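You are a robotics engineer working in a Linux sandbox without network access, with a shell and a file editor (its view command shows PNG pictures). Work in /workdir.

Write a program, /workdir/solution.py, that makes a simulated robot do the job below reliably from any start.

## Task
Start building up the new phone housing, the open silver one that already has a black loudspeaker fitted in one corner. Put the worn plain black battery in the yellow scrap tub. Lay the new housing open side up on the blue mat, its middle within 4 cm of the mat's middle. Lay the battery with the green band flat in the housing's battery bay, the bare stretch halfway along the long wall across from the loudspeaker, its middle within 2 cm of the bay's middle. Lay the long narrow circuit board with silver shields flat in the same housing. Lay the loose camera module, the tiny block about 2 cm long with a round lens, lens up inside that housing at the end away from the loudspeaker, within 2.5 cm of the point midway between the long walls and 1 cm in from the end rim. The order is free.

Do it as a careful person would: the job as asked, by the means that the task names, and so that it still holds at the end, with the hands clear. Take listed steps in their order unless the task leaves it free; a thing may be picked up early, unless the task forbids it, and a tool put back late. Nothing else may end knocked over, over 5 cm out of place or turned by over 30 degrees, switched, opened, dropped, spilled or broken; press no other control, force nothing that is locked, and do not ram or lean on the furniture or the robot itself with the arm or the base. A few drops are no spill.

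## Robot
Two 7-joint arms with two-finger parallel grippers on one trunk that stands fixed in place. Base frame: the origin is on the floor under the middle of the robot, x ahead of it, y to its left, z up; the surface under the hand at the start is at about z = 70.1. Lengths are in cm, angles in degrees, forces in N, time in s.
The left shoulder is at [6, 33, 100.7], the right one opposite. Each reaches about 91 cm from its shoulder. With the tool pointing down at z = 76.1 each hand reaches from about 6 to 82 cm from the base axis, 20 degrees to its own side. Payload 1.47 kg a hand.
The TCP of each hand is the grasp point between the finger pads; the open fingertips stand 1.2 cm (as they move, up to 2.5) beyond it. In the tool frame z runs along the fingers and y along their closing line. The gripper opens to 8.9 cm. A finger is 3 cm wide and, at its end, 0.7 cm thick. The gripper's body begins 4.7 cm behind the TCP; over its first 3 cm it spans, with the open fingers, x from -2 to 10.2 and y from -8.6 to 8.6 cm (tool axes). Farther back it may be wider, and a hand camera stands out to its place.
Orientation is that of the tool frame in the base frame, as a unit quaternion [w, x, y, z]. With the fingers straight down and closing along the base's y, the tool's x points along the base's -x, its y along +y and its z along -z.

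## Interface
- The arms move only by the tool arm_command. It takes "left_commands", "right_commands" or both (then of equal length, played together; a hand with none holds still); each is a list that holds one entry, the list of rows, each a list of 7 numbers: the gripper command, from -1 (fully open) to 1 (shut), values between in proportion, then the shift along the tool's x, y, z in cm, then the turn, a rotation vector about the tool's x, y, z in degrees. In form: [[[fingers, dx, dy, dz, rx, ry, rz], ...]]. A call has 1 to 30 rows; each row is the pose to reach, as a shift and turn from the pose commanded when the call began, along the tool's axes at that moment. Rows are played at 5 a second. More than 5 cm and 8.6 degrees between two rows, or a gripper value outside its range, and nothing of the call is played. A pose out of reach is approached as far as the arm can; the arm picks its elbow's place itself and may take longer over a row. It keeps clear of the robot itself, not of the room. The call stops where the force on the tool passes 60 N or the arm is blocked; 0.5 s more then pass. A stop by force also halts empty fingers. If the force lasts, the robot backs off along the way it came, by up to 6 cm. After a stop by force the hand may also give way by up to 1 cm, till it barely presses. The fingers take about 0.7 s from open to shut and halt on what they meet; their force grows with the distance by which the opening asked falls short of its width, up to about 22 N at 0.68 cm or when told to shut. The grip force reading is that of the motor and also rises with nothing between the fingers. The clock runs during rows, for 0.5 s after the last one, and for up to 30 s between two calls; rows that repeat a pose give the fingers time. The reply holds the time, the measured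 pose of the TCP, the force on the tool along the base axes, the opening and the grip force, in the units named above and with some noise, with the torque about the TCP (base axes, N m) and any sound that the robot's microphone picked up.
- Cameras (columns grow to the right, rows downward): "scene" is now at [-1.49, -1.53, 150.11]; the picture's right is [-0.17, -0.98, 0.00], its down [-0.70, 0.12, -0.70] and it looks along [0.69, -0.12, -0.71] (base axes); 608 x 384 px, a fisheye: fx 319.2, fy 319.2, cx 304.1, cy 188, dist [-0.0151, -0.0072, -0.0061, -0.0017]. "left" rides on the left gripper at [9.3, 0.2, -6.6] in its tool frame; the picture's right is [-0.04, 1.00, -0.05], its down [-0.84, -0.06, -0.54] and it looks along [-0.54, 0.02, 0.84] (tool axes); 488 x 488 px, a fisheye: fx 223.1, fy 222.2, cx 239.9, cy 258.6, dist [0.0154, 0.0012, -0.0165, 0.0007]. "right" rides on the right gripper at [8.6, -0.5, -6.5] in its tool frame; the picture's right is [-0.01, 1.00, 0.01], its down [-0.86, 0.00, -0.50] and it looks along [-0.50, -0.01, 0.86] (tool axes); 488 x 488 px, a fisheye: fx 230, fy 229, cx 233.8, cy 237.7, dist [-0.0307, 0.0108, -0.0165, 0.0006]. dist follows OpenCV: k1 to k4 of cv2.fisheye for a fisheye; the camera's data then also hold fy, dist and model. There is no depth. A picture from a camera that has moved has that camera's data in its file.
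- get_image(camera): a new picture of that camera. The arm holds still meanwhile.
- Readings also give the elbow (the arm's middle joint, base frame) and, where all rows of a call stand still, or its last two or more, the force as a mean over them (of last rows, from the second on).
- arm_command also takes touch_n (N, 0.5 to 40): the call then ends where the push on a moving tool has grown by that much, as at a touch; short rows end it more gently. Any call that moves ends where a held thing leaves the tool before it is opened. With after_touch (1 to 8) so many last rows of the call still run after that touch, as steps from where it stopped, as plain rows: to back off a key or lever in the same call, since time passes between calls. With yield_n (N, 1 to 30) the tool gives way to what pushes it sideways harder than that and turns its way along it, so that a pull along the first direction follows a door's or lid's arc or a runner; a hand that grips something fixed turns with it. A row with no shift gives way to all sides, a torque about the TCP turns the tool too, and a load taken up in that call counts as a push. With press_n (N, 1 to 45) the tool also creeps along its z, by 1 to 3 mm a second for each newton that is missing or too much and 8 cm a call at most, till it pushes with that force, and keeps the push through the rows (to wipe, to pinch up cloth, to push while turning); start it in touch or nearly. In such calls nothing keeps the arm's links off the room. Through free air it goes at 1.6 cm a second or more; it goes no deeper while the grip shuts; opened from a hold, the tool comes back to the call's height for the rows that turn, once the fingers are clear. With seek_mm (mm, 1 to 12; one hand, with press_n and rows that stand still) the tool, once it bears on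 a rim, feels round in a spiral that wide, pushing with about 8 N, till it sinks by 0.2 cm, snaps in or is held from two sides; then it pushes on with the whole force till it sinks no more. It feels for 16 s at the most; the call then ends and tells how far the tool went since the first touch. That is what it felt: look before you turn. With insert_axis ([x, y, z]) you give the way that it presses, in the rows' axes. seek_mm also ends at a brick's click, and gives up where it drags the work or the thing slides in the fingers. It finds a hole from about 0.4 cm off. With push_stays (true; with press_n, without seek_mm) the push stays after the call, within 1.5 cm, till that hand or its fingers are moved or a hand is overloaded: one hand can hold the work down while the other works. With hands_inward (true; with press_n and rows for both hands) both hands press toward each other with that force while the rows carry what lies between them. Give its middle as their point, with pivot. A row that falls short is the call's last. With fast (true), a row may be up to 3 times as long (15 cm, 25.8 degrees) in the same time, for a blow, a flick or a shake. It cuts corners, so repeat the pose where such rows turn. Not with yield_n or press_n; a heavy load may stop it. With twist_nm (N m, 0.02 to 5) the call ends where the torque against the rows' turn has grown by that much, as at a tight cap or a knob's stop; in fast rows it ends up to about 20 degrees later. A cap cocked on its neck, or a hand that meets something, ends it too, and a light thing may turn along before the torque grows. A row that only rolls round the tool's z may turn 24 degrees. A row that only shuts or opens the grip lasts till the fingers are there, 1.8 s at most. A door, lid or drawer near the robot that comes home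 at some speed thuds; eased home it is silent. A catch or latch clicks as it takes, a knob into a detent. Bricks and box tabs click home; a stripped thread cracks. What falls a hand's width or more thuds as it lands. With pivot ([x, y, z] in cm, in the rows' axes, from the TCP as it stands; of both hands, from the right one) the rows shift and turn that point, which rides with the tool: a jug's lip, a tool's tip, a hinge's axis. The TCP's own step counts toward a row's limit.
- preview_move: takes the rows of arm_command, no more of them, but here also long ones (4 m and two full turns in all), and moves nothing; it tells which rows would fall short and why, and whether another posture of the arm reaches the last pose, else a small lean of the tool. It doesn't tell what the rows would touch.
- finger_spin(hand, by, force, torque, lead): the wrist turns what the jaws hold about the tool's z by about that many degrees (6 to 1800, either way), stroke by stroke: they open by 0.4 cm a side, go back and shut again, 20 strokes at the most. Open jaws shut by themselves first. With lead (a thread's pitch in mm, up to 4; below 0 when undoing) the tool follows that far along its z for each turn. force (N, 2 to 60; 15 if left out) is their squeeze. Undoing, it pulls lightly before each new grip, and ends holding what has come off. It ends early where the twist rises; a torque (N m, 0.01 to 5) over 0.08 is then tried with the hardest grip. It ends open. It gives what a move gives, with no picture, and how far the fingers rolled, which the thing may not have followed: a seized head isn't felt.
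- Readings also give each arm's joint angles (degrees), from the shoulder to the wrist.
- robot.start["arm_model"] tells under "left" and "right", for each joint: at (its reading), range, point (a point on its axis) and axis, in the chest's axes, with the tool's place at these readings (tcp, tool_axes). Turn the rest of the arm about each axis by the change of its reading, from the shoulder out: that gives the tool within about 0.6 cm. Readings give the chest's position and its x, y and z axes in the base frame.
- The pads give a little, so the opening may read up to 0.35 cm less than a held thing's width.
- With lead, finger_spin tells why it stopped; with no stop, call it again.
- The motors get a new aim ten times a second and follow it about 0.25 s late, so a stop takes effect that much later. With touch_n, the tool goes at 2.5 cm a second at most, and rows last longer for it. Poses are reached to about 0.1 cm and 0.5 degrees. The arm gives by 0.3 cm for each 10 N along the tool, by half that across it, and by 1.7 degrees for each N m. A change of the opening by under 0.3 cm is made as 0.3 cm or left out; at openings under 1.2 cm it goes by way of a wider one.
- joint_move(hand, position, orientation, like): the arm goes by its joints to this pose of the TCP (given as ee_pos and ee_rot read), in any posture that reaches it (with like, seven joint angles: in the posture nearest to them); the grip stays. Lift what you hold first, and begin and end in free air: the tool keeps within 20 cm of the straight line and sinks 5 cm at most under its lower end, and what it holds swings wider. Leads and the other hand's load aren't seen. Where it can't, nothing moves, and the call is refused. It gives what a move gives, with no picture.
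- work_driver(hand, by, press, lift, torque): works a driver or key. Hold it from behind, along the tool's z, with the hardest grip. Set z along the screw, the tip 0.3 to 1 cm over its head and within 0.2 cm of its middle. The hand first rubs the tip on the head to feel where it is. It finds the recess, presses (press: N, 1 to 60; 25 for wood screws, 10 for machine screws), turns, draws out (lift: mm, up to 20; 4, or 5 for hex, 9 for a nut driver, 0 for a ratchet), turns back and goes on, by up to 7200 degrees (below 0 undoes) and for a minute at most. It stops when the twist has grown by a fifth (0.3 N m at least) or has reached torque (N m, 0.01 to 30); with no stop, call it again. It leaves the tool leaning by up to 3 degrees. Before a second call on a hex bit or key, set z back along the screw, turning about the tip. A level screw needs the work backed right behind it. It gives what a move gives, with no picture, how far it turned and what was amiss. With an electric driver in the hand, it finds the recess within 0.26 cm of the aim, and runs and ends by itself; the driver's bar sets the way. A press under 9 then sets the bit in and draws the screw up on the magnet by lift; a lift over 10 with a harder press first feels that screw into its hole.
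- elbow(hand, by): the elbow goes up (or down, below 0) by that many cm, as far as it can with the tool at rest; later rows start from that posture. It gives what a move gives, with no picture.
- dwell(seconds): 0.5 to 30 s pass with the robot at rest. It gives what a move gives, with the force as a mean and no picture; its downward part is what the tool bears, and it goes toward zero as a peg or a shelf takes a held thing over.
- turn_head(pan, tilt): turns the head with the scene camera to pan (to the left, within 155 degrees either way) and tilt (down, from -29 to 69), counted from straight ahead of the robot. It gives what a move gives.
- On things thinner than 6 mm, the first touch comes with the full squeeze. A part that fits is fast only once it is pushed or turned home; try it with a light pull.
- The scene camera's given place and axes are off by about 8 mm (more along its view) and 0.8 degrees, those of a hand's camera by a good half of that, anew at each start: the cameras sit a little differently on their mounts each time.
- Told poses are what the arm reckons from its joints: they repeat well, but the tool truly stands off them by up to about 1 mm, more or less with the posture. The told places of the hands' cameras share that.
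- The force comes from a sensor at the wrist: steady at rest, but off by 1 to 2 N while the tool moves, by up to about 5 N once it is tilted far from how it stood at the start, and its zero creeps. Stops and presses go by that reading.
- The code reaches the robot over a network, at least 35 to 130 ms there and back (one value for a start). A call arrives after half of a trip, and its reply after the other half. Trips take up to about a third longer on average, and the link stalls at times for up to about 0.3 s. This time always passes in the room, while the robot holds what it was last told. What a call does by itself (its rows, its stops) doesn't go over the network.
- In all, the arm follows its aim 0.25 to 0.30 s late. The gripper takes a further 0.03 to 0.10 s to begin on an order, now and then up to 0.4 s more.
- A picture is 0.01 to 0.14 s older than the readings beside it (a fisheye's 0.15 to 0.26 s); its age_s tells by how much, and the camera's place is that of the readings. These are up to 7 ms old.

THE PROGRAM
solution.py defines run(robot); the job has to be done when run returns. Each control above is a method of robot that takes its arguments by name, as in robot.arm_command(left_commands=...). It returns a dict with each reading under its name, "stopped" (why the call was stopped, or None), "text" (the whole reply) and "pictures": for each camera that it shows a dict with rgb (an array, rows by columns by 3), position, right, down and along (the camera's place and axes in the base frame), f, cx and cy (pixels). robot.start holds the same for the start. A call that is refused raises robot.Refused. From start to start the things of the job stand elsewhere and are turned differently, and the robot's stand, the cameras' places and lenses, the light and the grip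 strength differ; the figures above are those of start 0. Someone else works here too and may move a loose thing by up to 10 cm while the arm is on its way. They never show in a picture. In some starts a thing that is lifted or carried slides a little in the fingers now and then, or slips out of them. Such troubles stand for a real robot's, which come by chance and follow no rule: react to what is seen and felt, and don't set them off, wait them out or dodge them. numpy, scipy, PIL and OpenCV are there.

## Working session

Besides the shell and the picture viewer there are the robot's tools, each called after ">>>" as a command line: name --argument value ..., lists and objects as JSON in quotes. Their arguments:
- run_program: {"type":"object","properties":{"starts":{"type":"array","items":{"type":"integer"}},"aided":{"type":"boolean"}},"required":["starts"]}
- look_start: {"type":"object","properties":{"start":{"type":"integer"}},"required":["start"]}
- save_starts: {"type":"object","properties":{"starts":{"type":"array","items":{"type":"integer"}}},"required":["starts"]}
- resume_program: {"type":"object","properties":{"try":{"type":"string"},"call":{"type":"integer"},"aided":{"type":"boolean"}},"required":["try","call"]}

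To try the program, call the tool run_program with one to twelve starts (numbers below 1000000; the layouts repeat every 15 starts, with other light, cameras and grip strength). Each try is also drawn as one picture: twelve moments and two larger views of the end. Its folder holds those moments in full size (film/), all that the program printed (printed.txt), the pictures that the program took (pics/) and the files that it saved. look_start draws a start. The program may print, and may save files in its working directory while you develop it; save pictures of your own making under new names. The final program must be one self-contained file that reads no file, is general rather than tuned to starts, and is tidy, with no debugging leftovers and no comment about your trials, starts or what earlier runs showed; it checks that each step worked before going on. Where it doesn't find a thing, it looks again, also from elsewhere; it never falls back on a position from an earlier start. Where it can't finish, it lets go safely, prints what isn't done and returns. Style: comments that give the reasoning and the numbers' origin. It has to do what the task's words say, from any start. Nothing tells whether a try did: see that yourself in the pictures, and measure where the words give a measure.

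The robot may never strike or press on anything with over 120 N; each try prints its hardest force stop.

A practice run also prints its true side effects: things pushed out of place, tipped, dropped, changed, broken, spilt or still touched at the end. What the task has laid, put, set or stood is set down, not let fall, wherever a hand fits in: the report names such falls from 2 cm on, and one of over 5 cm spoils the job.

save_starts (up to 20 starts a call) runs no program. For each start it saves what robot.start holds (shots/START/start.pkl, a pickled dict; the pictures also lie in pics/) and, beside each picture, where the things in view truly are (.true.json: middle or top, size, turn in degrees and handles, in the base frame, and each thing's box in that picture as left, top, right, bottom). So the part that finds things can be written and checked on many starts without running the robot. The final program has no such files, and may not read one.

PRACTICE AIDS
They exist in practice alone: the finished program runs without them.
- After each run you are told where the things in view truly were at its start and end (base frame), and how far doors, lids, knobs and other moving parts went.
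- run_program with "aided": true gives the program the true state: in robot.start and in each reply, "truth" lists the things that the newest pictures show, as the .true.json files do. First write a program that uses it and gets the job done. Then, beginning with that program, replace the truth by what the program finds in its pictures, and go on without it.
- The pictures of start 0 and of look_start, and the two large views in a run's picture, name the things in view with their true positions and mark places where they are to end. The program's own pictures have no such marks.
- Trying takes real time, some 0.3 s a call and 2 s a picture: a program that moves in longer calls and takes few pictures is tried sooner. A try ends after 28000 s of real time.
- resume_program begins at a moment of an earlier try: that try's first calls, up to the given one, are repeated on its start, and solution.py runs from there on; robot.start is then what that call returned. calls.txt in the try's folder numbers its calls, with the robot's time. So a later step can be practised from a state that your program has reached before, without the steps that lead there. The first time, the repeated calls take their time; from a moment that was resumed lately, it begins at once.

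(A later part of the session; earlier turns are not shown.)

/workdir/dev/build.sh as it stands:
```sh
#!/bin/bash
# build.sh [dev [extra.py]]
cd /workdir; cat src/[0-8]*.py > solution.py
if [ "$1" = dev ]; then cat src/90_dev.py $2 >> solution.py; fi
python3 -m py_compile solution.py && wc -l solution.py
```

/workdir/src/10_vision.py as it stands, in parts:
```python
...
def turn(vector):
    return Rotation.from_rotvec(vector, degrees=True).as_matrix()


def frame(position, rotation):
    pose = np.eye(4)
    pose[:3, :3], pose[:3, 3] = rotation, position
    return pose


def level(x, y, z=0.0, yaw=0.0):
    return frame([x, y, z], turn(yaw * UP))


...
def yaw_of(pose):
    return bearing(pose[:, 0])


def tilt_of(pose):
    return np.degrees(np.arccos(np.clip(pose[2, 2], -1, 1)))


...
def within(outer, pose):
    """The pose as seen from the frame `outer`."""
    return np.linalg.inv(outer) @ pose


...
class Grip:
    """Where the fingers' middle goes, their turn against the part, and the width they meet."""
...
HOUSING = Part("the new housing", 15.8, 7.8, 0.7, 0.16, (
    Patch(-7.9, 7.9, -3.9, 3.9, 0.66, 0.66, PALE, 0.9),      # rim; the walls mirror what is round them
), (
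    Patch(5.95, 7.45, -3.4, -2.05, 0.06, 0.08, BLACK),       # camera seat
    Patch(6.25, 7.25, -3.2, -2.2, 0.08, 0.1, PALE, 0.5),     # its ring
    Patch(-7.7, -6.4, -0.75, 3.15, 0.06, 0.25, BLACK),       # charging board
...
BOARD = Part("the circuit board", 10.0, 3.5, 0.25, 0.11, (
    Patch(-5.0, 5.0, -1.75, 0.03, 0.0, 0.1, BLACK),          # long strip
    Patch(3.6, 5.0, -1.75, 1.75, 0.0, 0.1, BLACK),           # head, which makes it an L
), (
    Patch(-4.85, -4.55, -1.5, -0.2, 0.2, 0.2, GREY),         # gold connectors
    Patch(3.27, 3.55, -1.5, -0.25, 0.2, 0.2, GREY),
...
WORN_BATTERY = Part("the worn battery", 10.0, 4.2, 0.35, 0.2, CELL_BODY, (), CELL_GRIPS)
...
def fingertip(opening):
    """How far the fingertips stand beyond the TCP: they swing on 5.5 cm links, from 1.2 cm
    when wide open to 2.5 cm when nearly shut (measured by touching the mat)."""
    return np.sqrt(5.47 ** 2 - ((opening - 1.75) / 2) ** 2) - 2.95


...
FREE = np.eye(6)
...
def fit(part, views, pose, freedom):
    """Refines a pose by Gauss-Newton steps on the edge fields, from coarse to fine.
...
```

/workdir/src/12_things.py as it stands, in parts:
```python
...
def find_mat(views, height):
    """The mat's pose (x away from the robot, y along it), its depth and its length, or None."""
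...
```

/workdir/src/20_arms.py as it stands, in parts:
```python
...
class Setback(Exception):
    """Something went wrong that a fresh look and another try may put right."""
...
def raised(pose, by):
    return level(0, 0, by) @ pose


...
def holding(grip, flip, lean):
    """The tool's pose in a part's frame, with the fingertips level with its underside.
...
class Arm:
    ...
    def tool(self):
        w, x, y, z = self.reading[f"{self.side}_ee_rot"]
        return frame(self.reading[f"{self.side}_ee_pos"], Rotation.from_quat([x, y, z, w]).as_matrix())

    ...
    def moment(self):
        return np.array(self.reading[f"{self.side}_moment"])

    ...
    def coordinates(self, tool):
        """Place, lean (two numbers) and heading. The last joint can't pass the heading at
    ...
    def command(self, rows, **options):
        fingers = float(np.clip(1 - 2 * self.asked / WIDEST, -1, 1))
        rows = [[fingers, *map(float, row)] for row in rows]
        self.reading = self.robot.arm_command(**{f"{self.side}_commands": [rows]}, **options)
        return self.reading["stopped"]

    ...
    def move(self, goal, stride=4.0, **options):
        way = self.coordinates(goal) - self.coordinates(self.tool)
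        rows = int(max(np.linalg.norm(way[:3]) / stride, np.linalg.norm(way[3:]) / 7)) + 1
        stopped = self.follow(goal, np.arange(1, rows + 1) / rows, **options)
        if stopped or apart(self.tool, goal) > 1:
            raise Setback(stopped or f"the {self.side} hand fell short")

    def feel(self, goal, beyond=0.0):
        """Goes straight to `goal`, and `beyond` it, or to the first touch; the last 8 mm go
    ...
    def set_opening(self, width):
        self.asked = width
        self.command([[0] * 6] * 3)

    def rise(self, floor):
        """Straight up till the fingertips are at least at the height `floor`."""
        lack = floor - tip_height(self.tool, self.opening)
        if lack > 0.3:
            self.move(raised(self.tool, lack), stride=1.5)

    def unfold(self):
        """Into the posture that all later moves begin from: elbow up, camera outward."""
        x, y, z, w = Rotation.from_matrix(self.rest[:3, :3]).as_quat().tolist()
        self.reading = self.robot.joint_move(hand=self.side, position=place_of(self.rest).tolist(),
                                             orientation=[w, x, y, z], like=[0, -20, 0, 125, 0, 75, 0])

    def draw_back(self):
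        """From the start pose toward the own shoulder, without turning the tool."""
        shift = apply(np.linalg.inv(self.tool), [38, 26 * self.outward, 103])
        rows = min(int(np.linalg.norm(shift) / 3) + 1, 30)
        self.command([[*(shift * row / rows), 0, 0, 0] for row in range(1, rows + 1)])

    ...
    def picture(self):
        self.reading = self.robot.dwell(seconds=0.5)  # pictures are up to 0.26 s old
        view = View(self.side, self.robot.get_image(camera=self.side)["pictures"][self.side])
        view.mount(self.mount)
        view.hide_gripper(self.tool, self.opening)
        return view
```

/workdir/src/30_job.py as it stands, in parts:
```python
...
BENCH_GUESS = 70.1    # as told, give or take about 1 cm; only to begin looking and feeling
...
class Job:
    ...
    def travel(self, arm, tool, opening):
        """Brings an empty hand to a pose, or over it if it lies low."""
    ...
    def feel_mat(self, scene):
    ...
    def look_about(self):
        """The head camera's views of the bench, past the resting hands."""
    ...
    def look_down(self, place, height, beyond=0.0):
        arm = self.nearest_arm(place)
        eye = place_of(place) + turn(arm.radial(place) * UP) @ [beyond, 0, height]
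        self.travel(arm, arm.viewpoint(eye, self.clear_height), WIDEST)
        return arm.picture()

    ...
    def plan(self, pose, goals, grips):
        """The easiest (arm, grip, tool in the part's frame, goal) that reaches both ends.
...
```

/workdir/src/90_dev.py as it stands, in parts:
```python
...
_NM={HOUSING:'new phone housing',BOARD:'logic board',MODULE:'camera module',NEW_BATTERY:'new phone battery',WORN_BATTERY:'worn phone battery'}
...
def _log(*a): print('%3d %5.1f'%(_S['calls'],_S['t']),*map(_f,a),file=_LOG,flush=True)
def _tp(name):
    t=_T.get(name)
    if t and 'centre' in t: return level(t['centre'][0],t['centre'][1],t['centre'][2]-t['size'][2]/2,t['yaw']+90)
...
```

View /workdir/view/a.png

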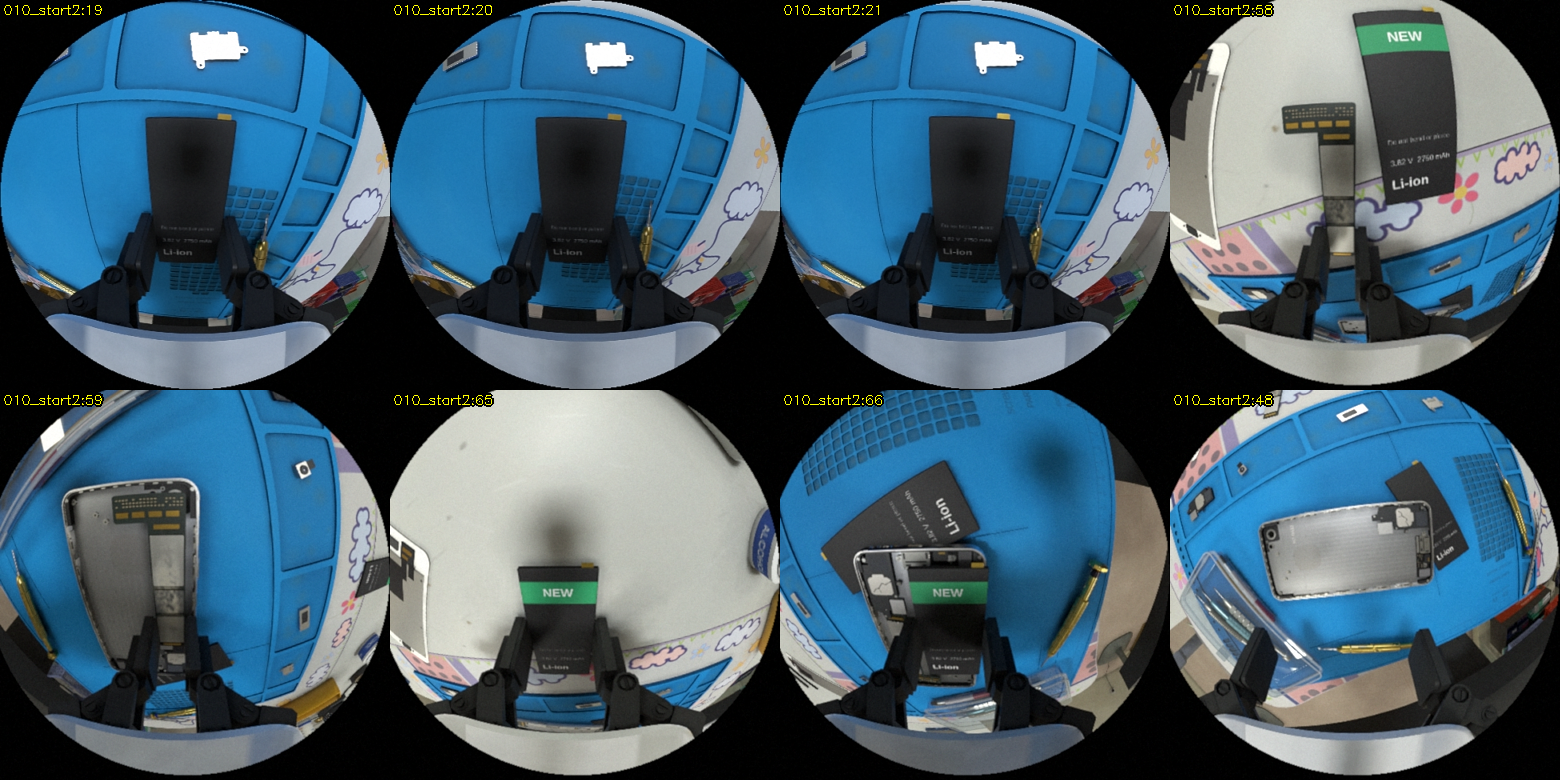

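```bash
cd /workdir/dev
cat > x2.py <<'E'
def _test(robot):
    job=Job(robot)
    for a in job.arms: a.draw_back()
    for a in job.arms: a.unfold()
    sc=next(job.look_about()); job.mat,*job.mat_size=find_mat([sc],BENCH_GUESS); job.feel_mat(sc)
    def trial(part,pre,short,lean,shuttle):
        p=_tp(_NM[part]); job.look_down(p,17); p=_tp(_NM[part]); grip=part.grips[0]
        arm,_,hold,_=job.plan(p,[p],[grip]); flip=0 if abs(yaw_of(hold))<90 else 180; hold=holding(grip,flip,lean)
        wide=grip.width+1; g=fingertip(grip.width)-fingertip(wide); down=p@hold@level(0,0,g)
        job.travel(arm,raised(down,2),wide); arm.feel(raised(down,1.5)); arm.feel(down,0.5)
        arm.move(raised(arm.tool@level(0,0,-g),-pre)); arm.set_opening(max(grip.width-short,0))
        out=[f'{part.name} pre{pre} short{short} lean{lean} sh{shuttle} {arm.side} o{arm.opening} Fz{arm.reading[arm.side+"_ft_force"][2]} g{arm.reading[arm.side+"_grip_force"]}:']
        v=arm.picture(); p0=arm.tool@np.linalg.inv(hold); look=replace(part,photo=(v,p0)) if part is BOARD else part
        _,ref=fit(look,[v],p0,FREE); ref=within(arm.tool,ref); t0=_S['t']; base=raised(arm.tool,0.8)
        try:
            arm.move(base)
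            for k in range(5):
                v=arm.picture()
                if arm.opening<grip.width-0.25: raise Setback('gone')
                s,q=fit(look,[v],arm.tool@ref,FREE[[2,4]]); d=within(arm.tool@ref,q)
                out.append('%.0fs dz%.2f t%.1f o%.2f|'%(_S['t']-t0,d[2,3],tilt_of(d),arm.opening))
                if shuttle:
                    arm.move(raised(base,0.3)@level(0,0,0,8)); arm.move(raised(base,4),1); arm.move(base,1)
                else: arm.reading=robot.dwell(seconds=4)
        except Setback as e: out.append('LOST at %.0fs'%(_S['t']-t0))
        else: arm.feel(raised(base,-0.7),0)
        arm.set_opening(wide); arm.rise(job.clear_height); _log('RES',*out); _S.pop('inhand',0)
    for part in (WORN_BATTERY,BOARD):
        for v in ((0.12,0.8,0,0),(0.12,0.8,0,1),(0.5,0.8,0,1),(0.12,0.35,0,1),(0.12,0.8,15,1)):
            try: trial(part,*v)
            except Setback as e: _log('RES setback',e)
E
./build.sh dev dev/x2.py
```

```text
1420 solution.py
```

>>> run_program --starts '[2,3,4]' --aided true

```text
start 2: the program ran to its end; ended at 466 s after 344 calls; force stops 0; side effects: none; picture: runs/011_start2/film.png
truly, at the start (base frame, cm): worn phone battery middle [50.1, -0.8, 71.0], turned -90.0 degrees; scrap tub top [65.7, -21.5, 71.0], turned 113.0 degrees; new phone housing middle [43.1, 28.5, 74.1], turned -77.0 degrees; blue silicone mat middle [47.6, 11.3, 70.9], turned -94.0 degrees; new phone battery middle [72.3, 5.2, 70.8], turned -99.0 degrees; new housing battery bay top [42.2, 29.6, 73.8], turned -77.0 degrees; logic board middle [70.8, 13.0, 70.7], turned -113.0 degrees; camera module middle [60.1, 18.9, 71.1], turned -75.0 degrees; new housing bracket seat top [49.6, 30.4, 73.9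], turned -77.0 degrees; yellow scrap tub middle [65.7, -21.5, 72.7], turned 113.0 degrees; cable bracket middle [58.5, -2.3, 71.0], turned -81.0 degrees; alcohol damper pot middle [77.0, -9.4, 72.1], turned -51.0 degrees; tool case lid middle [44.4, 28.0, 73.5], turned to -0.0 degrees (shut 0.0, open 178.0); cracked loudspeaker middle [38.5, 25.0, 73.9], turned -77.0 degrees; new charging board middle [36.1, 27.9, 74.0], turned -77.0 degrees; teal screwdriver middle [46.2, 29.0, 71.7], turned -68.0 degrees
truly, at the end (base frame, cm): worn phone battery middle [50.1, -0.3, 71.0], turned -89.0 degrees; scrap tub top [65.7, -21.5, 71.0], turned 113.0 degrees; new phone housing middle [43.1, 28.5, 74.1], turned -77.0 degrees; blue silicone mat middle [47.6, 11.4, 70.9], turned -94.0 degrees; new phone battery middle [72.3, 5.2, 70.8], turned -99.0 degrees; new housing battery bay top [42.2, 29.6, 73.8], turned -77.0 degrees; logic board middle [70.6, 13.1, 70.7], turned -122.0 degrees; camera module middle [60.1, 18.9, 71.1], turned -75.0 degrees; new housing bracket seat top [49.6, 30.4, 73.9], turned -77.0 degrees; phone screen assembly middle [75.5, 22.2, 70.8], turned -132.0 degrees; vibration motor middle [59.5, 6.8, 71.0], turned -83.0 degrees; black nylon spudger middle [85.3, 19.9, 70.9], turned -66.0 degrees; new loudspeaker middle [60.3, 25.7, 71.1], turned -3.0 degrees; cable bracket middle [58.5, -2.3, 71.0], turned -81.0 degrees; black antistatic brush middle [90.6, 20.7, 71.5], turned -70.0 degrees; alcohol damper pot middle [77.0, -9.4, 72.1], turned -51.0 degrees
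truly, parts that move: tool case lid turns from 0 (shut) to 178 (open) degrees: -0 at the start, -0 to -0 on the way, -0 at the end; faceted driver swivel cap turns from 0 (shut) to 360 (open) degrees: 0 at the start, 0 to 0 on the way, 0 at the end; teal driver swivel cap turns from 0 (shut) to 360 (open) degrees: -0 at the start, -0 to -0 on the way, -0 at the end; black ringed driver swivel cap turns from 0 (shut) to 360 (open) degrees: -0 at the start, -0 to -0 on the way, 0 at the end; blue ringed driver swivel cap turns from 0 (shut) to 360 (open) degrees: 0 at the start, 0 to 0 on the way, 0 at the end; tweezer leg turns from 0 (shut) to 3 (open) degrees: -0 at the start, -0 to -0 on the way, -0 at the end

start 3: the program ran to its end; ended at 332 s after 250 calls; force stops 0; side effects: none; picture: runs/011_start3/film.png
truly, at the start (base frame, cm): worn phone battery middle [57.0, 1.7, 70.6], turned 88.0 degrees; scrap tub top [74.7, -20.2, 70.6], turned 23.0 degrees; new phone housing middle [49.2, 30.8, 73.6], turned -86.0 degrees; blue silicone mat middle [54.3, 13.9, 70.4], turned -92.0 degrees; new phone battery middle [78.1, 1.4, 70.4], turned -68.0 degrees; new housing battery bay top [48.5, 32.0, 73.4], turned -86.0 degrees; logic board middle [76.4, 8.6, 70.3], turned 122.0 degrees; new housing bracket seat top [55.9, 31.7, 73.4], turned -86.0 degrees; cracked loudspeaker middle [44.0, 28.1, 73.5], turned -86.0 degrees; new charging board middle [42.1, 31.3, 73.6], turned -86.0 degrees; tweezer leg middle [43.8, -7.1, 71.0], turned to -0.0 degrees (shut 0.0, open 3.0); brass screwdriver with a blue ring middle [51.7, -4.4, 71.2], turned -78.0 degrees; curved tweezers middle [44.7, -7.2, 70.7], turned -26.0 degrees; tool case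 lid middle [50.3, 30.1, 73.1], turned to -0.0 degrees (shut 0.0, open 178.0); faceted driver swivel cap middle [45.0, 28.0, 71.2], turned to 0.0 degrees (shut 0.0, open 360.0); faceted silver screwdriver middle [51.2, 29.0, 71.3], turned -81.0 degrees
truly, at the end (base frame, cm): worn phone battery middle [56.6, 1.0, 70.6], turned 91.0 degrees; scrap tub top [74.7, -20.2, 70.6], turned 23.0 degrees; new phone housing middle [49.2, 30.8, 73.6], turned -86.0 degrees; blue silicone mat middle [54.3, 13.9, 70.4], turned -92.0 degrees; new phone battery middle [78.1, 1.4, 70.4], turned -68.0 degrees; new housing battery bay top [48.5, 32.0, 73.4], turned -86.0 degrees; logic board middle [76.1, 8.5, 70.3], turned 126.0 degrees; camera module middle [66.6, 22.3, 70.7], turned -50.0 degrees; cable bracket middle [65.5, 0.6, 70.6], turned -80.0 degrees; black nylon spudger middle [88.5, 16.9, 70.5], turned -115.0 degrees; alcohol damper pot middle [82.1, -5.3, 71.7], turned -36.0 degrees; phone screen assembly middle [81.5, 24.1, 70.4], turned -41.0 degrees; new loudspeaker middle [66.7, 28.6, 70.7], turned -2.0 degrees; blue opening pick middle [76.6, 31.5, 70.3], turned -90.0 degrees; white parts tray middle [97.5, 1.6, 71.1], turned -128.0 degrees; insulating tape middle [85.0, -16.8, 71.2], turned -36.0 degrees
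truly, parts that move: tweezer leg turns from 0 (shut) to 3 (open) degrees: -0 at the start, -0 to -0 on the way, -0 at the end; tool case lid turns from 0 (shut) to 178 (open) degrees: -0 at the start, -0 to -0 on the way, -0 at the end; faceted driver swivel cap turns from 0 (shut) to 360 (open) degrees: 0 at the start, 0 to 0 on the way, 0 at the end; black ringed driver swivel cap turns from 0 (shut) to 360 (open) degrees: -0 at the start, -0 to -0 on the way, -0 at the end; blue ringed driver swivel cap turns from 0 (shut) to 360 (open) degrees: 0 at the start, 0 to 0 on the way, 0 at the end

start 4: the program ran to its end; ended at 421 s after 305 calls; force stops 0; side effects: none; picture: runs/011_start4/film.png
truly, at the start (base frame, cm): worn phone battery middle [50.9, -8.4, 71.2], turned 65.0 degrees; scrap tub top [68.8, -34.9, 71.1], turned 79.0 degrees; new phone housing middle [45.9, 21.5, 74.2], turned -87.0 degrees; blue silicone mat middle [49.6, 4.0, 71.0], turned -98.0 degrees; new phone battery middle [73.9, -11.7, 70.9], turned -103.0 degrees; new housing battery bay top [45.2, 22.7, 74.0], turned -87.0 degrees; logic board middle [72.1, 0.3, 70.9], turned -138.0 degrees; new housing bracket seat top [52.6, 22.2, 74.0], turned -87.0 degrees; cracked loudspeaker middle [40.7, 18.9, 74.1], turned -87.0 degrees; new charging board middle [38.8, 22.1, 74.1], turned -87.0 degrees; tool case lid middle [47.0, 20.8, 73.7], turned to -0.0 degrees (shut 0.0, open 178.0); brass screwdriver with a blue ring middle [45.3, -14.0, 71.7], turned -84.0 degrees; faceted driver swivel cap middle [41.6, 18.7, 71.8], turned to 0.0 degrees (shut 0.0, open 360.0); faceted silver screwdriver middle [47.8, 19.6, 71.8], turned -82.0 degrees; tweezer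 leg middle [37.2, -16.0, 71.6], turned to -0.0 degrees (shut 0.0, open 3.0); clear tool case middle [47.0, 20.9, 72.1], turned -88.0 degrees
truly, at the end (base frame, cm): worn phone battery middle [50.8, -8.5, 71.2], turned 65.0 degrees; scrap tub top [68.8, -34.9, 71.1], turned 79.0 degrees; new phone housing middle [45.9, 21.5, 74.2], turned -87.0 degrees; blue silicone mat middle [49.6, 4.0, 71.0], turned -98.0 degrees; new phone battery middle [73.9, -11.7, 70.9], turned -103.0 degrees; new housing battery bay top [45.2, 22.7, 74.0], turned -87.0 degrees; logic board middle [72.0, 0.3, 70.9], turned -138.0 degrees; new housing bracket seat top [52.6, 22.2, 74.0], turned -87.0 degrees; vibration motor middle [61.2, -1.3, 71.2], turned -87.0 degrees; phone screen assembly middle [77.3, 11.4, 70.9], turned -83.0 degrees; cable bracket middle [59.5, -10.3, 71.1], turned -85.0 degrees; white parts tray middle [88.7, -9.6, 71.7], turned -93.0 degrees; new loudspeaker middle [63.3, 17.5, 71.2], turned -7.0 degrees; black nylon spudger middle [89.2, 12.8, 71.0], turned -110.0 degrees; alcohol damper pot middle [80.8, -23.1, 72.3], turned -74.0 degrees; small red and white brush middle [50.6, 17.1, 71.6], turned 92.0 degrees
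truly, parts that move: tool case lid turns from 0 (shut) to 178 (open) degrees: -0 at the start, -0 to -0 on the way, -0 at the end; faceted driver swivel cap turns from 0 (shut) to 360 (open) degrees: 0 at the start, 0 to 0 on the way, 0 at the end; tweezer leg turns from 0 (shut) to 3 (open) degrees: -0 at the start, -0 to -0 on the way, -0 at the end; black ringed driver swivel cap turns from 0 (shut) to 360 (open) degrees: -0 at the start, -0 to -0 on the way, -0 at the end; blue ringed driver swivel cap turns from 0 (shut) to 360 (open) degrees: 0 at the start, 0 to 0 on the way, 0 at the end; teal driver swivel cap turns from 0 (shut) to 360 (open) degrees: -0 at the start, -0 to -0 on the way, -0 at the end
```

```bash
cd /workdir/runs; grep -h RES 011_start*/log.txt | cut -c15-230
```

```text
the worn battery pre0.12 short0.8 lean0 sh0 right o4.19 Fz5.5 g27.1: 2s dz0.07 t0.2 o4.19| 8s dz0.05 t0.1 o4.19| 14s dz0.06 t0.2 o4.19| 20s dz0.05 t0.2 o4.19| 26s dz0.07 t0.2 o4.19|
the worn battery pre0.12 short0.8 lean0 sh1 right o4.19 Fz2.9 g27.4: 2s dz-0.03 t0.2 o4.19| 8s dz0.00 t0.2 o4.19| 13s dz-0.01 t0.2 o4.19| 19s dz0.07 t0.0 o4.19| 24s dz0.02 t0.0 o4.19|
the worn battery pre0.5 short0.8 lean0 sh1 right o4.19 Fz8.7 g27.2: 2s dz0.04 t0.1 o4.19| 8s dz0.01 t0.0 o4.19| 13s dz0.00 t0.1 o4.19| 19s dz0.03 t0.0 o4.19| 24s dz0.02 t0.1 o4.19|
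the worn battery pre0.12 short0.35 lean0 sh1 right o4.19 Fz3.4 g18.0: 2s dz0.01 t0.1 o4.19| 8s dz0.08 t0.3 o4.19| LOST at 11s
the worn battery pre0.12 short0.8 lean15 sh1 right o4.19 Fz2.5 g27.7: 2s dz-0.03 t0.3 o4.19| 8s dz-0.04 t3.2 o4.19| 13s dz0.06 t2.7 o4.19| 19s dz-0.09 t4.6 o4.19| 24s dz-0.11 t4.6 o4.19|
the circuit board pre0.12 short0.8 lean0 sh0 left o1.8 Fz3.1 g20.5: 2s dz-0.00 t0.1 o1.80| 8s dz-0.00 t0.1 o1.80| 14s dz-0.00 t0.1 o1.80| 20s dz-0.00 t0.1 o1.80| 26s dz-0.00 t0.1 o1.80|
the circuit board pre0.12 short0.8 lean0 sh1 left o1.8 Fz4.9 g21.1: 2s dz-0.06 t0.1 o1.80| 8s dz-0.01 t0.1 o1.80| 13s dz-0.00 t0.1 o1.80| 18s dz-0.02 t0.2 o1.80| 24s dz0.01 t0.0 o1.80|
the circuit board pre0.5 short0.8 lean0 sh1 left o1.8 Fz6.1 g23.6: 3s dz-0.02 t0.2 o1.80| 8s dz-0.06 t0.1 o1.80| 14s dz-0.01 t0.2 o1.80| 19s dz-0.01 t0.2 o1.80| 25s dz-0.02 t0.3 o1.80|
the circuit board pre0.12 short0.35 lean0 sh1 left o1.8 Fz3.9 g18.2: 2s dz0.02 t0.1 o1.80| 8s dz0.01 t0.2 o1.80| 13s dz-0.06 t0.3 o1.80| 19s dz-0.01 t0.0 o1.80| 24s dz0.02 t0.0 o1.80|
the circuit board pre0.12 short0.8 lean15 sh1 left o1.8 Fz3.9 g19.9: 2s dz-0.03 t0.0 o1.80| LOST at 6s
the worn battery pre0.12 short0.8 lean0 sh0 left o4.22 Fz2.8 g25.0: 2s dz0.03 t0.0 o4.22| 8s dz0.03 t0.2 o4.22| 14s dz0.03 t0.2 o4.22| 20s dz0.03 t0.1 o4.22| 26s dz0.03 t0.2 o4.22|
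the worn battery pre0.12 short0.8 lean0 sh1 left o4.22 Fz1.8 g25.1: 2s dz0.04 t0.5 o4.22| 7s dz0.03 t0.8 o4.22| LOST at 12s
the worn battery pre0.5 short0.8 lean0 sh1 left o4.22 Fz8.5 g24.5: 2s dz0.10 t0.1 o4.22| 7s dz0.05 t0.2 o4.22| 13s dz0.05 t0.3 o4.22| 18s dz0.05 t0.2 o4.22| 24s dz0.10 t0.3 o4.22|
the worn battery pre0.12 short0.35 lean0 sh1 left o4.22 Fz2.9 g11.0: 3s dz0.03 t0.3 o4.22| 8s dz0.04 t0.4 o4.22| 13s dz0.02 t0.4 o4.22| 18s dz0.04 t0.3 o4.22| LOST at 22s
the worn battery pre0.12 short0.8 lean15 sh1 left o4.22 Fz2.6 g22.1: 3s dz-0.00 t0.4 o4.22| 8s dz-0.06 t0.3 o4.22| 14s dz-0.03 t0.5 o4.22| 19s dz0.02 t0.2 o4.22| 24s dz-0.03 t0.3 o4.22|
the circuit board pre0.12 short0.8 lean0 sh0 left o0.95 Fz0.3 g0.0: LOST at 2s
the circuit board pre0.12 short0.8 lean0 sh1 left o0.95 Fz0.2 g0.1: LOST at 2s
the circuit board pre0.5 short0.8 lean0 sh1 left o0.99 Fz0.2 g0.1: LOST at 2s
the circuit board pre0.12 short0.35 lean0 sh1 left o1.36 Fz0.1 g0.2: LOST at 2s
the circuit board pre0.12 short0.8 lean15 sh1 left o1.8 Fz2.3 g20.0: 3s dz0.02 t0.4 o1.80| LOST at 6s
the worn battery pre0.12 short0.8 lean0 sh0 left o4.21 Fz5.6 g27.5: 3s dz0.02 t0.1 o4.21| 9s dz0.03 t0.1 o4.21| 15s dz0.01 t0.2 o4.21| 21s dz0.02 t0.2 o4.21| 27s dz0.01 t0.1 o4.21|
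the worn battery pre0.12 short0.8 lean0 sh1 left o4.21 Fz2.6 g28.0: 2s dz-0.01 t0.2 o4.21| 7s dz0.04 t0.1 o4.21| 13s dz0.03 t0.1 o4.21| 18s dz0.02 t0.1 o4.21| 23s dz0.05 t0.1 o4.21|
the worn battery pre0.5 short0.8 lean0 sh1 left o4.21 Fz7.9 g27.1: 2s dz-0.02 t0.3 o4.21| 7s dz-0.02 t0.2 o4.21| 13s dz0.03 t0.2 o4.21| 18s dz0.02 t0.1 o4.21| 23s dz0.05 t0.0 o4.21|
the worn battery pre0.12 short0.35 lean0 sh1 left o4.21 Fz2.7 g14.0: 3s dz0.01 t0.0 o4.21| 8s dz0.03 t0.1 o4.21| 13s dz0.04 t0.0 o4.21| 19s dz0.01 t0.0 o4.21| 24s dz0.01 t0.3 o4.21|
the worn battery pre0.12 short0.8 lean15 sh1 left o4.21 Fz3.1 g27.5: 2s dz0.11 t0.3 o4.21| 8s dz0.03 t0.2 o4.21| 13s dz0.06 t0.1 o4.21| 18s dz0.08 t0.0 o4.21| 23s dz-0.00 t0.0 o4.21|
the circuit board pre0.12 short0.8 lean0 sh0 left o0.97 Fz0.2 g0.0: LOST at 2s
the circuit board pre0.12 short0.8 lean0 sh1 left o0.92 Fz0.3 g0.0: LOST at 2s
the circuit board pre0.5 short0.8 lean0 sh1 left o0.97 Fz0.4 g0.0: LOST at 2s
the circuit board pre0.12 short0.35 lean0 sh1 left o1.4 Fz0.3 g0.1: LOST at 2s
the circuit board pre0.12 short0.8 lean15 sh1 left o1.81 Fz2.8 g19.7: 2s dz0.02 t0.2 o1.81| 8s dz0.08 t0.7 o1.81| 13s dz-0.01 t0.0 o1.81| 18s dz0.02 t0.2 o1.81| 24s dz0.04 t0.4 o1.81|
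```

```bash
cd /workdir/dev && grep -c 'out of reach' ../runs/011_start3/log.txt; cat > x3.py <<'E'
def _test(robot):
    job=Job(robot)
    for a in job.arms: a.draw_back()
    for a in job.arms: a.unfold()
    sc=next(job.look_about()); job.mat,*job.mat_size=find_mat([sc],BENCH_GUESS); job.feel_mat(sc)
    c=_T['blue silicone mat']['centre']; M=level(c[0],c[1],job.mat[2,3],yaw_of(job.mat))
    def trial(part,pre,stride,n,ends):
        p=_tp(_NM[part]); job.look_down(p,17); p=_tp(_NM[part]); grip=part.grips[0]
        arm=job.arms[0]; flip=0 if abs(yaw_of(p))<90 else 180; hold=holding(grip,flip,0)
        wide=grip.width+1; g=fingertip(grip.width)-fingertip(wide); down=p@hold@level(0,0,g)
        job.travel(arm,raised(down,2),wide); arm.feel(raised(down,1.5)); arm.feel(down,0.5)
        arm.move(raised(arm.tool@level(0,0,-g),-pre)); arm.set_opening(max(grip.width-0.8,0))
        out=[f'{part.name} pre{pre} stride{stride} z{arm.tool[2,3]:.2f} o{arm.opening} Fz{arm.reading[arm.side+"_ft_force"][2]} g{arm.reading[arm.side+"_grip_force"]}:']
        look=part.outline; ref=np.linalg.inv(hold); k=-1
        E=[M@level(*e)@level(0,0,0,flip)@hold for e in ends]
        try:
            arm.move(raised(arm.tool,1.2)); arm.move(raised(E[0],arm.tool[2,3]-E[0][2,3]),stride); arm.move(E[0],1)
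            for k in range(n):
                v=arm.picture()
                if arm.opening<grip.width-0.25: raise Setback('gone')
                s,q=fit(look,[v],arm.tool@ref,FREE[[0,2,4]]); d=within(arm.tool@ref,q)
                out.append('%.2f,%.2f,%.0f|'%(d[0,3],d[2,3],tilt_of(d))); 
                if k==0: ref=within(arm.tool,q)
                for j in range(2): arm.move(E[1],stride); arm.move(E[0],stride)
        except Setback as e: out.append(f'LOST in cycle {k} {str(e)[:18]}')
        else: arm.feel(raised(arm.tool,-0.9),0)
        arm.set_opening(wide); arm.rise(job.clear_height); _log('RES',*out); _S.pop('inhand',0)
    for v in ((0.12,2,4),(0.6,2,4),(0.12,0.8,3),(0.6,2,4)):
        try: trial(WORN_BATTERY,*v,[(2,-11,1,0),(1,1,1,25)])
        except Setback as e: _log('RES setback',e)
    trial(HOUSING,0.3,2,6,[(0,3,1.5,0),(0,-7,1.5,25)])
E
./build.sh dev dev/x3.py
```

```text
12
1420 solution.py
```

>>> run_program --starts '[1,2,3]' --aided true

```text
start 1: the program ran to its end; ended at 173 s after 109 calls; force stops 0; side effects: none; picture: runs/012_start1/film.png
truly, at the start (base frame, cm): worn phone battery middle [49.4, 0.2, 70.3], turned 81.0 degrees; scrap tub top [68.3, -29.3, 70.2], turned -40.0 degrees; new phone housing middle [39.5, 28.5, 73.3], turned -78.0 degrees; blue silicone mat middle [46.5, 12.0, 70.1], turned -91.0 degrees; new phone battery middle [70.4, -15.8, 70.0], turned -96.0 degrees; new housing battery bay top [38.6, 29.6, 73.0], turned -78.0 degrees; logic board middle [72.3, 8.5, 70.0], turned -174.0 degrees; camera module middle [58.8, 20.1, 70.4], turned -85.0 degrees; new housing bracket seat top [46.0, 30.3, 73.1], turned -78.0 degrees; tool case lid middle [40.7, 28.0, 72.8], turned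 to -0.0 degrees (shut 0.0, open 178.0); small red and white brush middle [44.9, 24.9, 70.7], turned 101.0 degrees; bamboo probe stick middle [44.6, 25.6, 70.6], turned 103.0 degrees; teal screwdriver middle [42.6, 29.0, 70.9], turned -69.0 degrees; faceted silver screwdriver middle [41.7, 26.9, 70.9], turned -73.0 degrees; cracked loudspeaker middle [34.8, 25.1, 73.2], turned -78.0 degrees; clear tool case middle [40.7, 28.1, 71.2], turned -79.0 degrees
truly, at the end (base frame, cm): worn phone battery middle [47.7, 11.3, 70.3], turned 111.0 degrees; scrap tub top [68.3, -29.3, 70.2], turned -40.0 degrees; new phone housing middle [46.4, 10.0, 70.8], turned -78.0 degrees; blue silicone mat middle [46.5, 12.0, 70.1], turned -91.0 degrees; new phone battery middle [70.4, -15.8, 70.0], turned -96.0 degrees; new housing battery bay top [45.5, 11.2, 70.5], turned -78.0 degrees; logic board middle [72.3, 8.5, 70.0], turned -174.0 degrees; camera module middle [58.8, 20.1, 70.4], turned -85.0 degrees; new housing bracket seat top [52.9, 11.9, 70.5], turned -78.0 degrees; new charging board middle [39.3, 9.6, 70.7], turned -78.0 degrees; cracked loudspeaker middle [41.7, 6.7, 70.7], turned -78.0 degrees; brass screwdriver with a black ring middle [35.6, 15.7, 70.6], turned -20.0 degrees; small red and white brush middle [44.9, 24.5, 70.7], turned 102.0 degrees; bamboo probe stick middle [44.7, 25.2, 70.6], turned -78.0 degrees; black ringed driver swivel cap middle [33.4, 9.9, 70.8], turned to -0.0 degrees (shut 0.0, open 360.0); vibration motor middle [58.7, 8.1, 70.3], turned -80.0 degrees
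truly, parts that move: tool case lid turns from 0 (shut) to 178 (open) degrees: -0 at the start, -0 to -0 on the way, -0 at the end; blue ringed driver swivel cap turns from 0 (shut) to 360 (open) degrees: 0 at the start, 0 to 0 on the way, 0 at the end; teal driver swivel cap turns from 0 (shut) to 360 (open) degrees: -0 at the start, -0 to -0 on the way, -0 at the end; faceted driver swivel cap turns from 0 (shut) to 360 (open) degrees: 0 at the start, 0 to 0 on the way, -0 at the end; black ringed driver swivel cap turns from 0 (shut) to 360 (open) degrees: -0 at the start, -0 to -0 on the way, -0 at the end; tweezer leg turns from 0 (shut) to 3 (open) degrees: -0 at the start, -0 to -0 on the way, -0 at the end

start 2: the program ran to its end; ended at 225 s after 136 calls; force stops 0; side effects: none; picture: runs/012_start2/film.png
truly, at the start (base frame, cm): worn phone battery middle [50.1, -0.8, 71.0], turned -90.0 degrees; scrap tub top [65.7, -21.5, 71.0], turned 113.0 degrees; new phone housing middle [43.1, 28.5, 74.1], turned -77.0 degrees; blue silicone mat middle [47.6, 11.3, 70.9], turned -94.0 degrees; new phone battery middle [72.3, 5.2, 70.8], turned -99.0 degrees; new housing battery bay top [42.2, 29.6, 73.8], turned -77.0 degrees; logic board middle [70.8, 13.0, 70.7], turned -113.0 degrees; camera module middle [60.1, 18.9, 71.1], turned -75.0 degrees; new housing bracket seat top [49.6, 30.4, 73.9], turned -77.0 degrees; yellow scrap tub middle [65.7, -21.5, 72.7], turned 113.0 degrees; cable bracket middle [58.5, -2.3, 71.0], turned -81.0 degrees; alcohol damper pot middle [77.0, -9.4, 72.1], turned -51.0 degrees; tool case lid middle [44.4, 28.0, 73.5], turned to -0.0 degrees (shut 0.0, open 178.0); cracked loudspeaker middle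 [38.5, 25.0, 73.9], turned -77.0 degrees; new charging board middle [36.1, 27.9, 74.0], turned -77.0 degrees; teal screwdriver middle [46.2, 29.0, 71.7], turned -68.0 degrees
truly, at the end (base frame, cm): worn phone battery middle [49.0, 0.2, 71.0], turned -92.0 degrees; scrap tub top [65.7, -21.5, 71.0], turned 113.0 degrees; new phone housing middle [47.5, 8.4, 71.2], turned -77.0 degrees; blue silicone mat middle [47.6, 11.3, 70.9], turned -94.0 degrees; new housing battery bay top [46.6, 9.5, 71.0], turned -77.0 degrees; camera module middle [60.1, 18.9, 71.1], turned -75.0 degrees; new housing bracket seat top [54.1, 10.3, 71.0], turned -77.0 degrees; cracked loudspeaker middle [42.8, 5.0, 71.2], turned -77.0 degrees; new charging board middle [40.5, 7.9, 71.2], turned -77.0 degrees; brass screwdriver with a blue ring middle [44.5, -6.9, 71.6], turned -80.0 degrees; vibration motor middle [59.5, 6.8, 71.0], turned -83.0 degrees; black ringed driver swivel cap middle [34.4, 9.9, 71.6], turned to -0.0 degrees (shut 0.0, open 360.0); cable bracket middle [58.5, -2.3, 71.0], turned -81.0 degrees; brass screwdriver with a black ring middle [36.8, 15.6, 71.4], turned -23.0 degrees; blue ringed driver swivel cap middle [38.4, -8.0, 71.6], turned to 0.0 degrees (shut 0.0, open 360.0); tweezer leg middle [36.6, -9.4, 71.4], turned to -0.0 degrees (shut 0.0, open 3.0)
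truly, parts that move: tool case lid turns from 0 (shut) to 178 (open) degrees: -0 at the start, -0 to -0 on the way, -0 at the end; faceted driver swivel cap turns from 0 (shut) to 360 (open) degrees: 0 at the start, 0 to 0 on the way, 0 at the end; teal driver swivel cap turns from 0 (shut) to 360 (open) degrees: -0 at the start, -0 to -0 on the way, -0 at the end; black ringed driver swivel cap turns from 0 (shut) to 360 (open) degrees: -0 at the start, -0 to -0 on the way, -0 at the end; blue ringed driver swivel cap turns from 0 (shut) to 360 (open) degrees: 0 at the start, 0 to 0 on the way, 0 at the end; tweezer leg turns from 0 (shut) to 3 (open) degrees: -0 at the start, -0 to -0 on the way, -0 at the end; clear drawer slides from -42 (shut) to 130 (open) mm: 0 at the start, 0 to 0 on the way, 0 at the end; ribbed driver swivel cap turns from 0 (shut) to 360 (open) degrees: 0 at the start, 0 to 0 on the way, 0 at the end

start 3: the program ran to its end; ended at 215 s after 125 calls; force stops 0; side effects: none; picture: runs/012_start3/film.png
truly, at the start (base frame, cm): worn phone battery middle [57.0, 1.7, 70.6], turned 88.0 degrees; scrap tub top [74.7, -20.2, 70.6], turned 23.0 degrees; new phone housing middle [49.2, 30.8, 73.6], turned -86.0 degrees; blue silicone mat middle [54.3, 13.9, 70.4], turned -92.0 degrees; new phone battery middle [78.1, 1.4, 70.4], turned -68.0 degrees; new housing battery bay top [48.5, 32.0, 73.4], turned -86.0 degrees; logic board middle [76.4, 8.6, 70.3], turned 122.0 degrees; new housing bracket seat top [55.9, 31.7, 73.4], turned -86.0 degrees; cracked loudspeaker middle [44.0, 28.1, 73.5], turned -86.0 degrees; new charging board middle [42.1, 31.3, 73.6], turned -86.0 degrees; tweezer leg middle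 [43.8, -7.1, 71.0], turned to -0.0 degrees (shut 0.0, open 3.0); brass screwdriver with a blue ring middle [51.7, -4.4, 71.2], turned -78.0 degrees; curved tweezers middle [44.7, -7.2, 70.7], turned -26.0 degrees; tool case lid middle [50.3, 30.1, 73.1], turned to -0.0 degrees (shut 0.0, open 178.0); faceted driver swivel cap middle [45.0, 28.0, 71.2], turned to 0.0 degrees (shut 0.0, open 360.0); faceted silver screwdriver middle [51.2, 29.0, 71.3], turned -81.0 degrees
truly, at the end (base frame, cm): worn phone battery middle [55.6, 2.9, 70.6], turned 88.0 degrees; scrap tub top [74.7, -20.2, 70.6], turned 23.0 degrees; new phone housing middle [49.4, 30.1, 73.6], turned -87.0 degrees; blue silicone mat middle [54.3, 13.9, 70.4], turned -92.0 degrees; new phone battery middle [78.1, 1.4, 70.4], turned -68.0 degrees; new housing battery bay top [48.7, 31.4, 73.4], turned -87.0 degrees; logic board middle [76.4, 8.6, 70.3], turned 122.0 degrees; camera module middle [66.6, 22.3, 70.7], turned -50.0 degrees; new housing bracket seat top [56.2, 30.9, 73.4], turned -87.0 degrees; tool case lid middle [50.3, 30.1, 73.1], turned to -0.0 degrees (shut 0.0, open 178.0); cracked loudspeaker middle [44.2, 27.5, 73.5], turned -87.0 degrees; clear tool case middle [50.3, 30.2, 71.5], turned -87.0 degrees; new charging board middle [42.3, 30.8, 73.6], turned -87.0 degrees; small red and white brush middle [54.0, 26.1, 71.0], turned 93.0 degrees; clear drawer middle [47.8, 35.2, 66.4], slid to 0.0 (shut -4.2, open 13.0); pale green cable tie middle [48.8, 41.1, 67.4], turned 136.0 degrees
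truly, parts that move: tweezer leg turns from 0 (shut) to 3 (open) degrees: -0 at the start, -0 to -0 on the way, -0 at the end; tool case lid turns from 0 (shut) to 178 (open) degrees: -0 at the start, -0 to -0 on the way, -0 at the end; faceted driver swivel cap turns from 0 (shut) to 360 (open) degrees: 0 at the start, 0 to 0 on the way, -0 at the end; black ringed driver swivel cap turns from 0 (shut) to 360 (open) degrees: -0 at the start, -0 to -0 on the way, -0 at the end; blue ringed driver swivel cap turns from 0 (shut) to 360 (open) degrees: 0 at the start, 0 to 0 on the way, 0 at the end; teal driver swivel cap turns from 0 (shut) to 360 (open) degrees: -0 at the start, -0 to -0 on the way, -0 at the end; ribbed driver swivel cap turns from 0 (shut) to 360 (open) degrees: -0 at the start, -0 to -0 on the way, -0 at the end; clear drawer slides from -42 (shut) to 130 (open) mm: 0 at the start, 0 to 0 on the way, 0 at the end
```

```bash
cd /workdir/runs; grep -h RES 012_start*/log.txt | cut -c15-230
```

```text
the worn battery pre0.12 stride2 z72.49 o4.2 Fz4.5 g19.6: 0.02,-0.38,2| LOST in cycle 0 stopped in row 4 (
the worn battery pre0.6 stride2 z72.48 o4.2 Fz11.4 g21.3: -0.01,-0.43,2| -0.00,-0.01,0| -0.06,0.05,0| LOST in cycle 2 stopped in row 5 (
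the worn battery pre0.12 stride0.8 z72.48 o4.2 Fz2.6 g19.6: 0.00,-0.47,2| LOST in cycle 0 stopped in row 16 
the worn battery pre0.6 stride2 z72.48 o4.2 Fz9.0 g19.5: -0.02,-0.49,2| LOST in cycle 0 stopped in row 6 (
the new housing pre0.3 stride2 z74.55 o7.8 Fz6.9 g19.9: -0.10,-0.47,2| LOST in cycle 0 stopped in row 5 (
the worn battery pre0.12 stride2 z73.26 o4.19 Fz2.6 g27.3: 0.81,0.87,4| -0.02,-0.02,0| LOST in cycle 1 stopped in row 1 (
the worn battery pre0.6 stride2 z73.27 o4.19 Fz12.3 g27.3: 0.69,0.74,3| -0.02,-0.03,0| LOST in cycle 1 stopped in row 6 (
the worn battery pre0.12 stride0.8 z73.28 o4.19 Fz3.0 g27.7: 0.82,0.74,3| LOST in cycle 0 stopped in row 16 
the worn battery pre0.6 stride2 z73.26 o4.19 Fz11.9 g26.8: 0.76,0.79,3| -0.11,-0.11,1| -0.05,-0.03,0| -0.04,-0.02,0|
the new housing pre0.3 stride2 z75.41 o7.81 Fz6.4 g27.2: 0.52,0.54,2| -0.02,-0.35,0| LOST in cycle 1 stopped in row 6 (
the worn battery pre0.12 stride2 z72.87 o4.22 Fz1.0 g24.6: 0.29,0.10,1| LOST in cycle 0 stopped in row 7 (
the worn battery pre0.6 stride2 z72.84 o4.22 Fz9.8 g24.5: 0.41,0.08,1| LOST in cycle 0 stopped in row 4 (
the worn battery pre0.12 stride0.8 z72.86 o4.22 Fz2.3 g21.1: 0.28,0.04,1| -0.11,0.11,1| -0.10,0.17,1| LOST in cycle 2 stopped in row 15 
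the worn battery pre0.6 stride2 z72.84 o4.22 Fz8.7 g20.0: 0.41,0.17,1| 0.03,-0.07,0| -0.00,-0.04,0| 0.09,-0.13,0|
the new housing pre0.3 stride2 z74.95 o7.79 Fz7.4 g25.1: LOST in cycle -1 stopped in row 1 (
```

```bash
cd /workdir/dev
cat > x4.py <<'E'
def _test(robot):
    job=Job(robot)
    for a in job.arms: a.draw_back()
    for a in job.arms: a.unfold()
    sc=next(job.look_about()); job.mat,*job.mat_size=find_mat([sc],BENCH_GUESS); job.feel_mat(sc)
    arm=job.arms[0]
    def st(tag,stop=None): _log('RES',tag,arm.coordinates(arm.tool),'F',np.array(arm.reading['left_ft_force']),'M',arm.moment@arm.tool[:3,:3],str(stop)[:90])
    def down(w,roll,lean=0):
        t=job.mat@level(-3,0)@frame([0,0,0],turn([roll,0,0]))@holding(Grip(0,0,0,w),0,lean)
        job.travel(arm,raised(t,2),w); arm.feel(raised(t,1.5)); st('free'); arm.feel(t,0.5); st(f'touch w{w} roll{roll} lean{lean}')
    for w,y,p,lean in ((5.3,1,8,0),(5.3,3,12,0),(2.6,1,10,0),(2.6,1,10,25)):
        down(w,5,lean)
        for k in range(2): st(f'yield{y} press{p}',arm.command([[0]*6]*12,press_n=p,yield_n=y))
    for w in (5.3,2.6):
        down(w,5); arm.command([[0,0,0.5,0,0,0]]*4); st('pressed')
        m=(arm.moment@arm.tool[:3,:3])[0]; s=np.sign(m)
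        st('twist',arm.command([[0,0,0,s*0.5*k,0,0] for k in range(1,21)],pivot=[0,-s*(w/2+0.35),float(fingertip(w))],twist_nm=max(0.05,0.8*abs(float(m)))))
        arm.command([[0]*6]*4); st('after')
    down(5.3,0); st('press',arm.command([[0]*6]*4,press_n=8)); arm.asked=3.4; st('close',arm.command([[0]*6]*4,press_n=8)); arm.command([[0]*6]*4); st('after')
E
./build.sh dev dev/x4.py
```

```text
1408 solution.py
```

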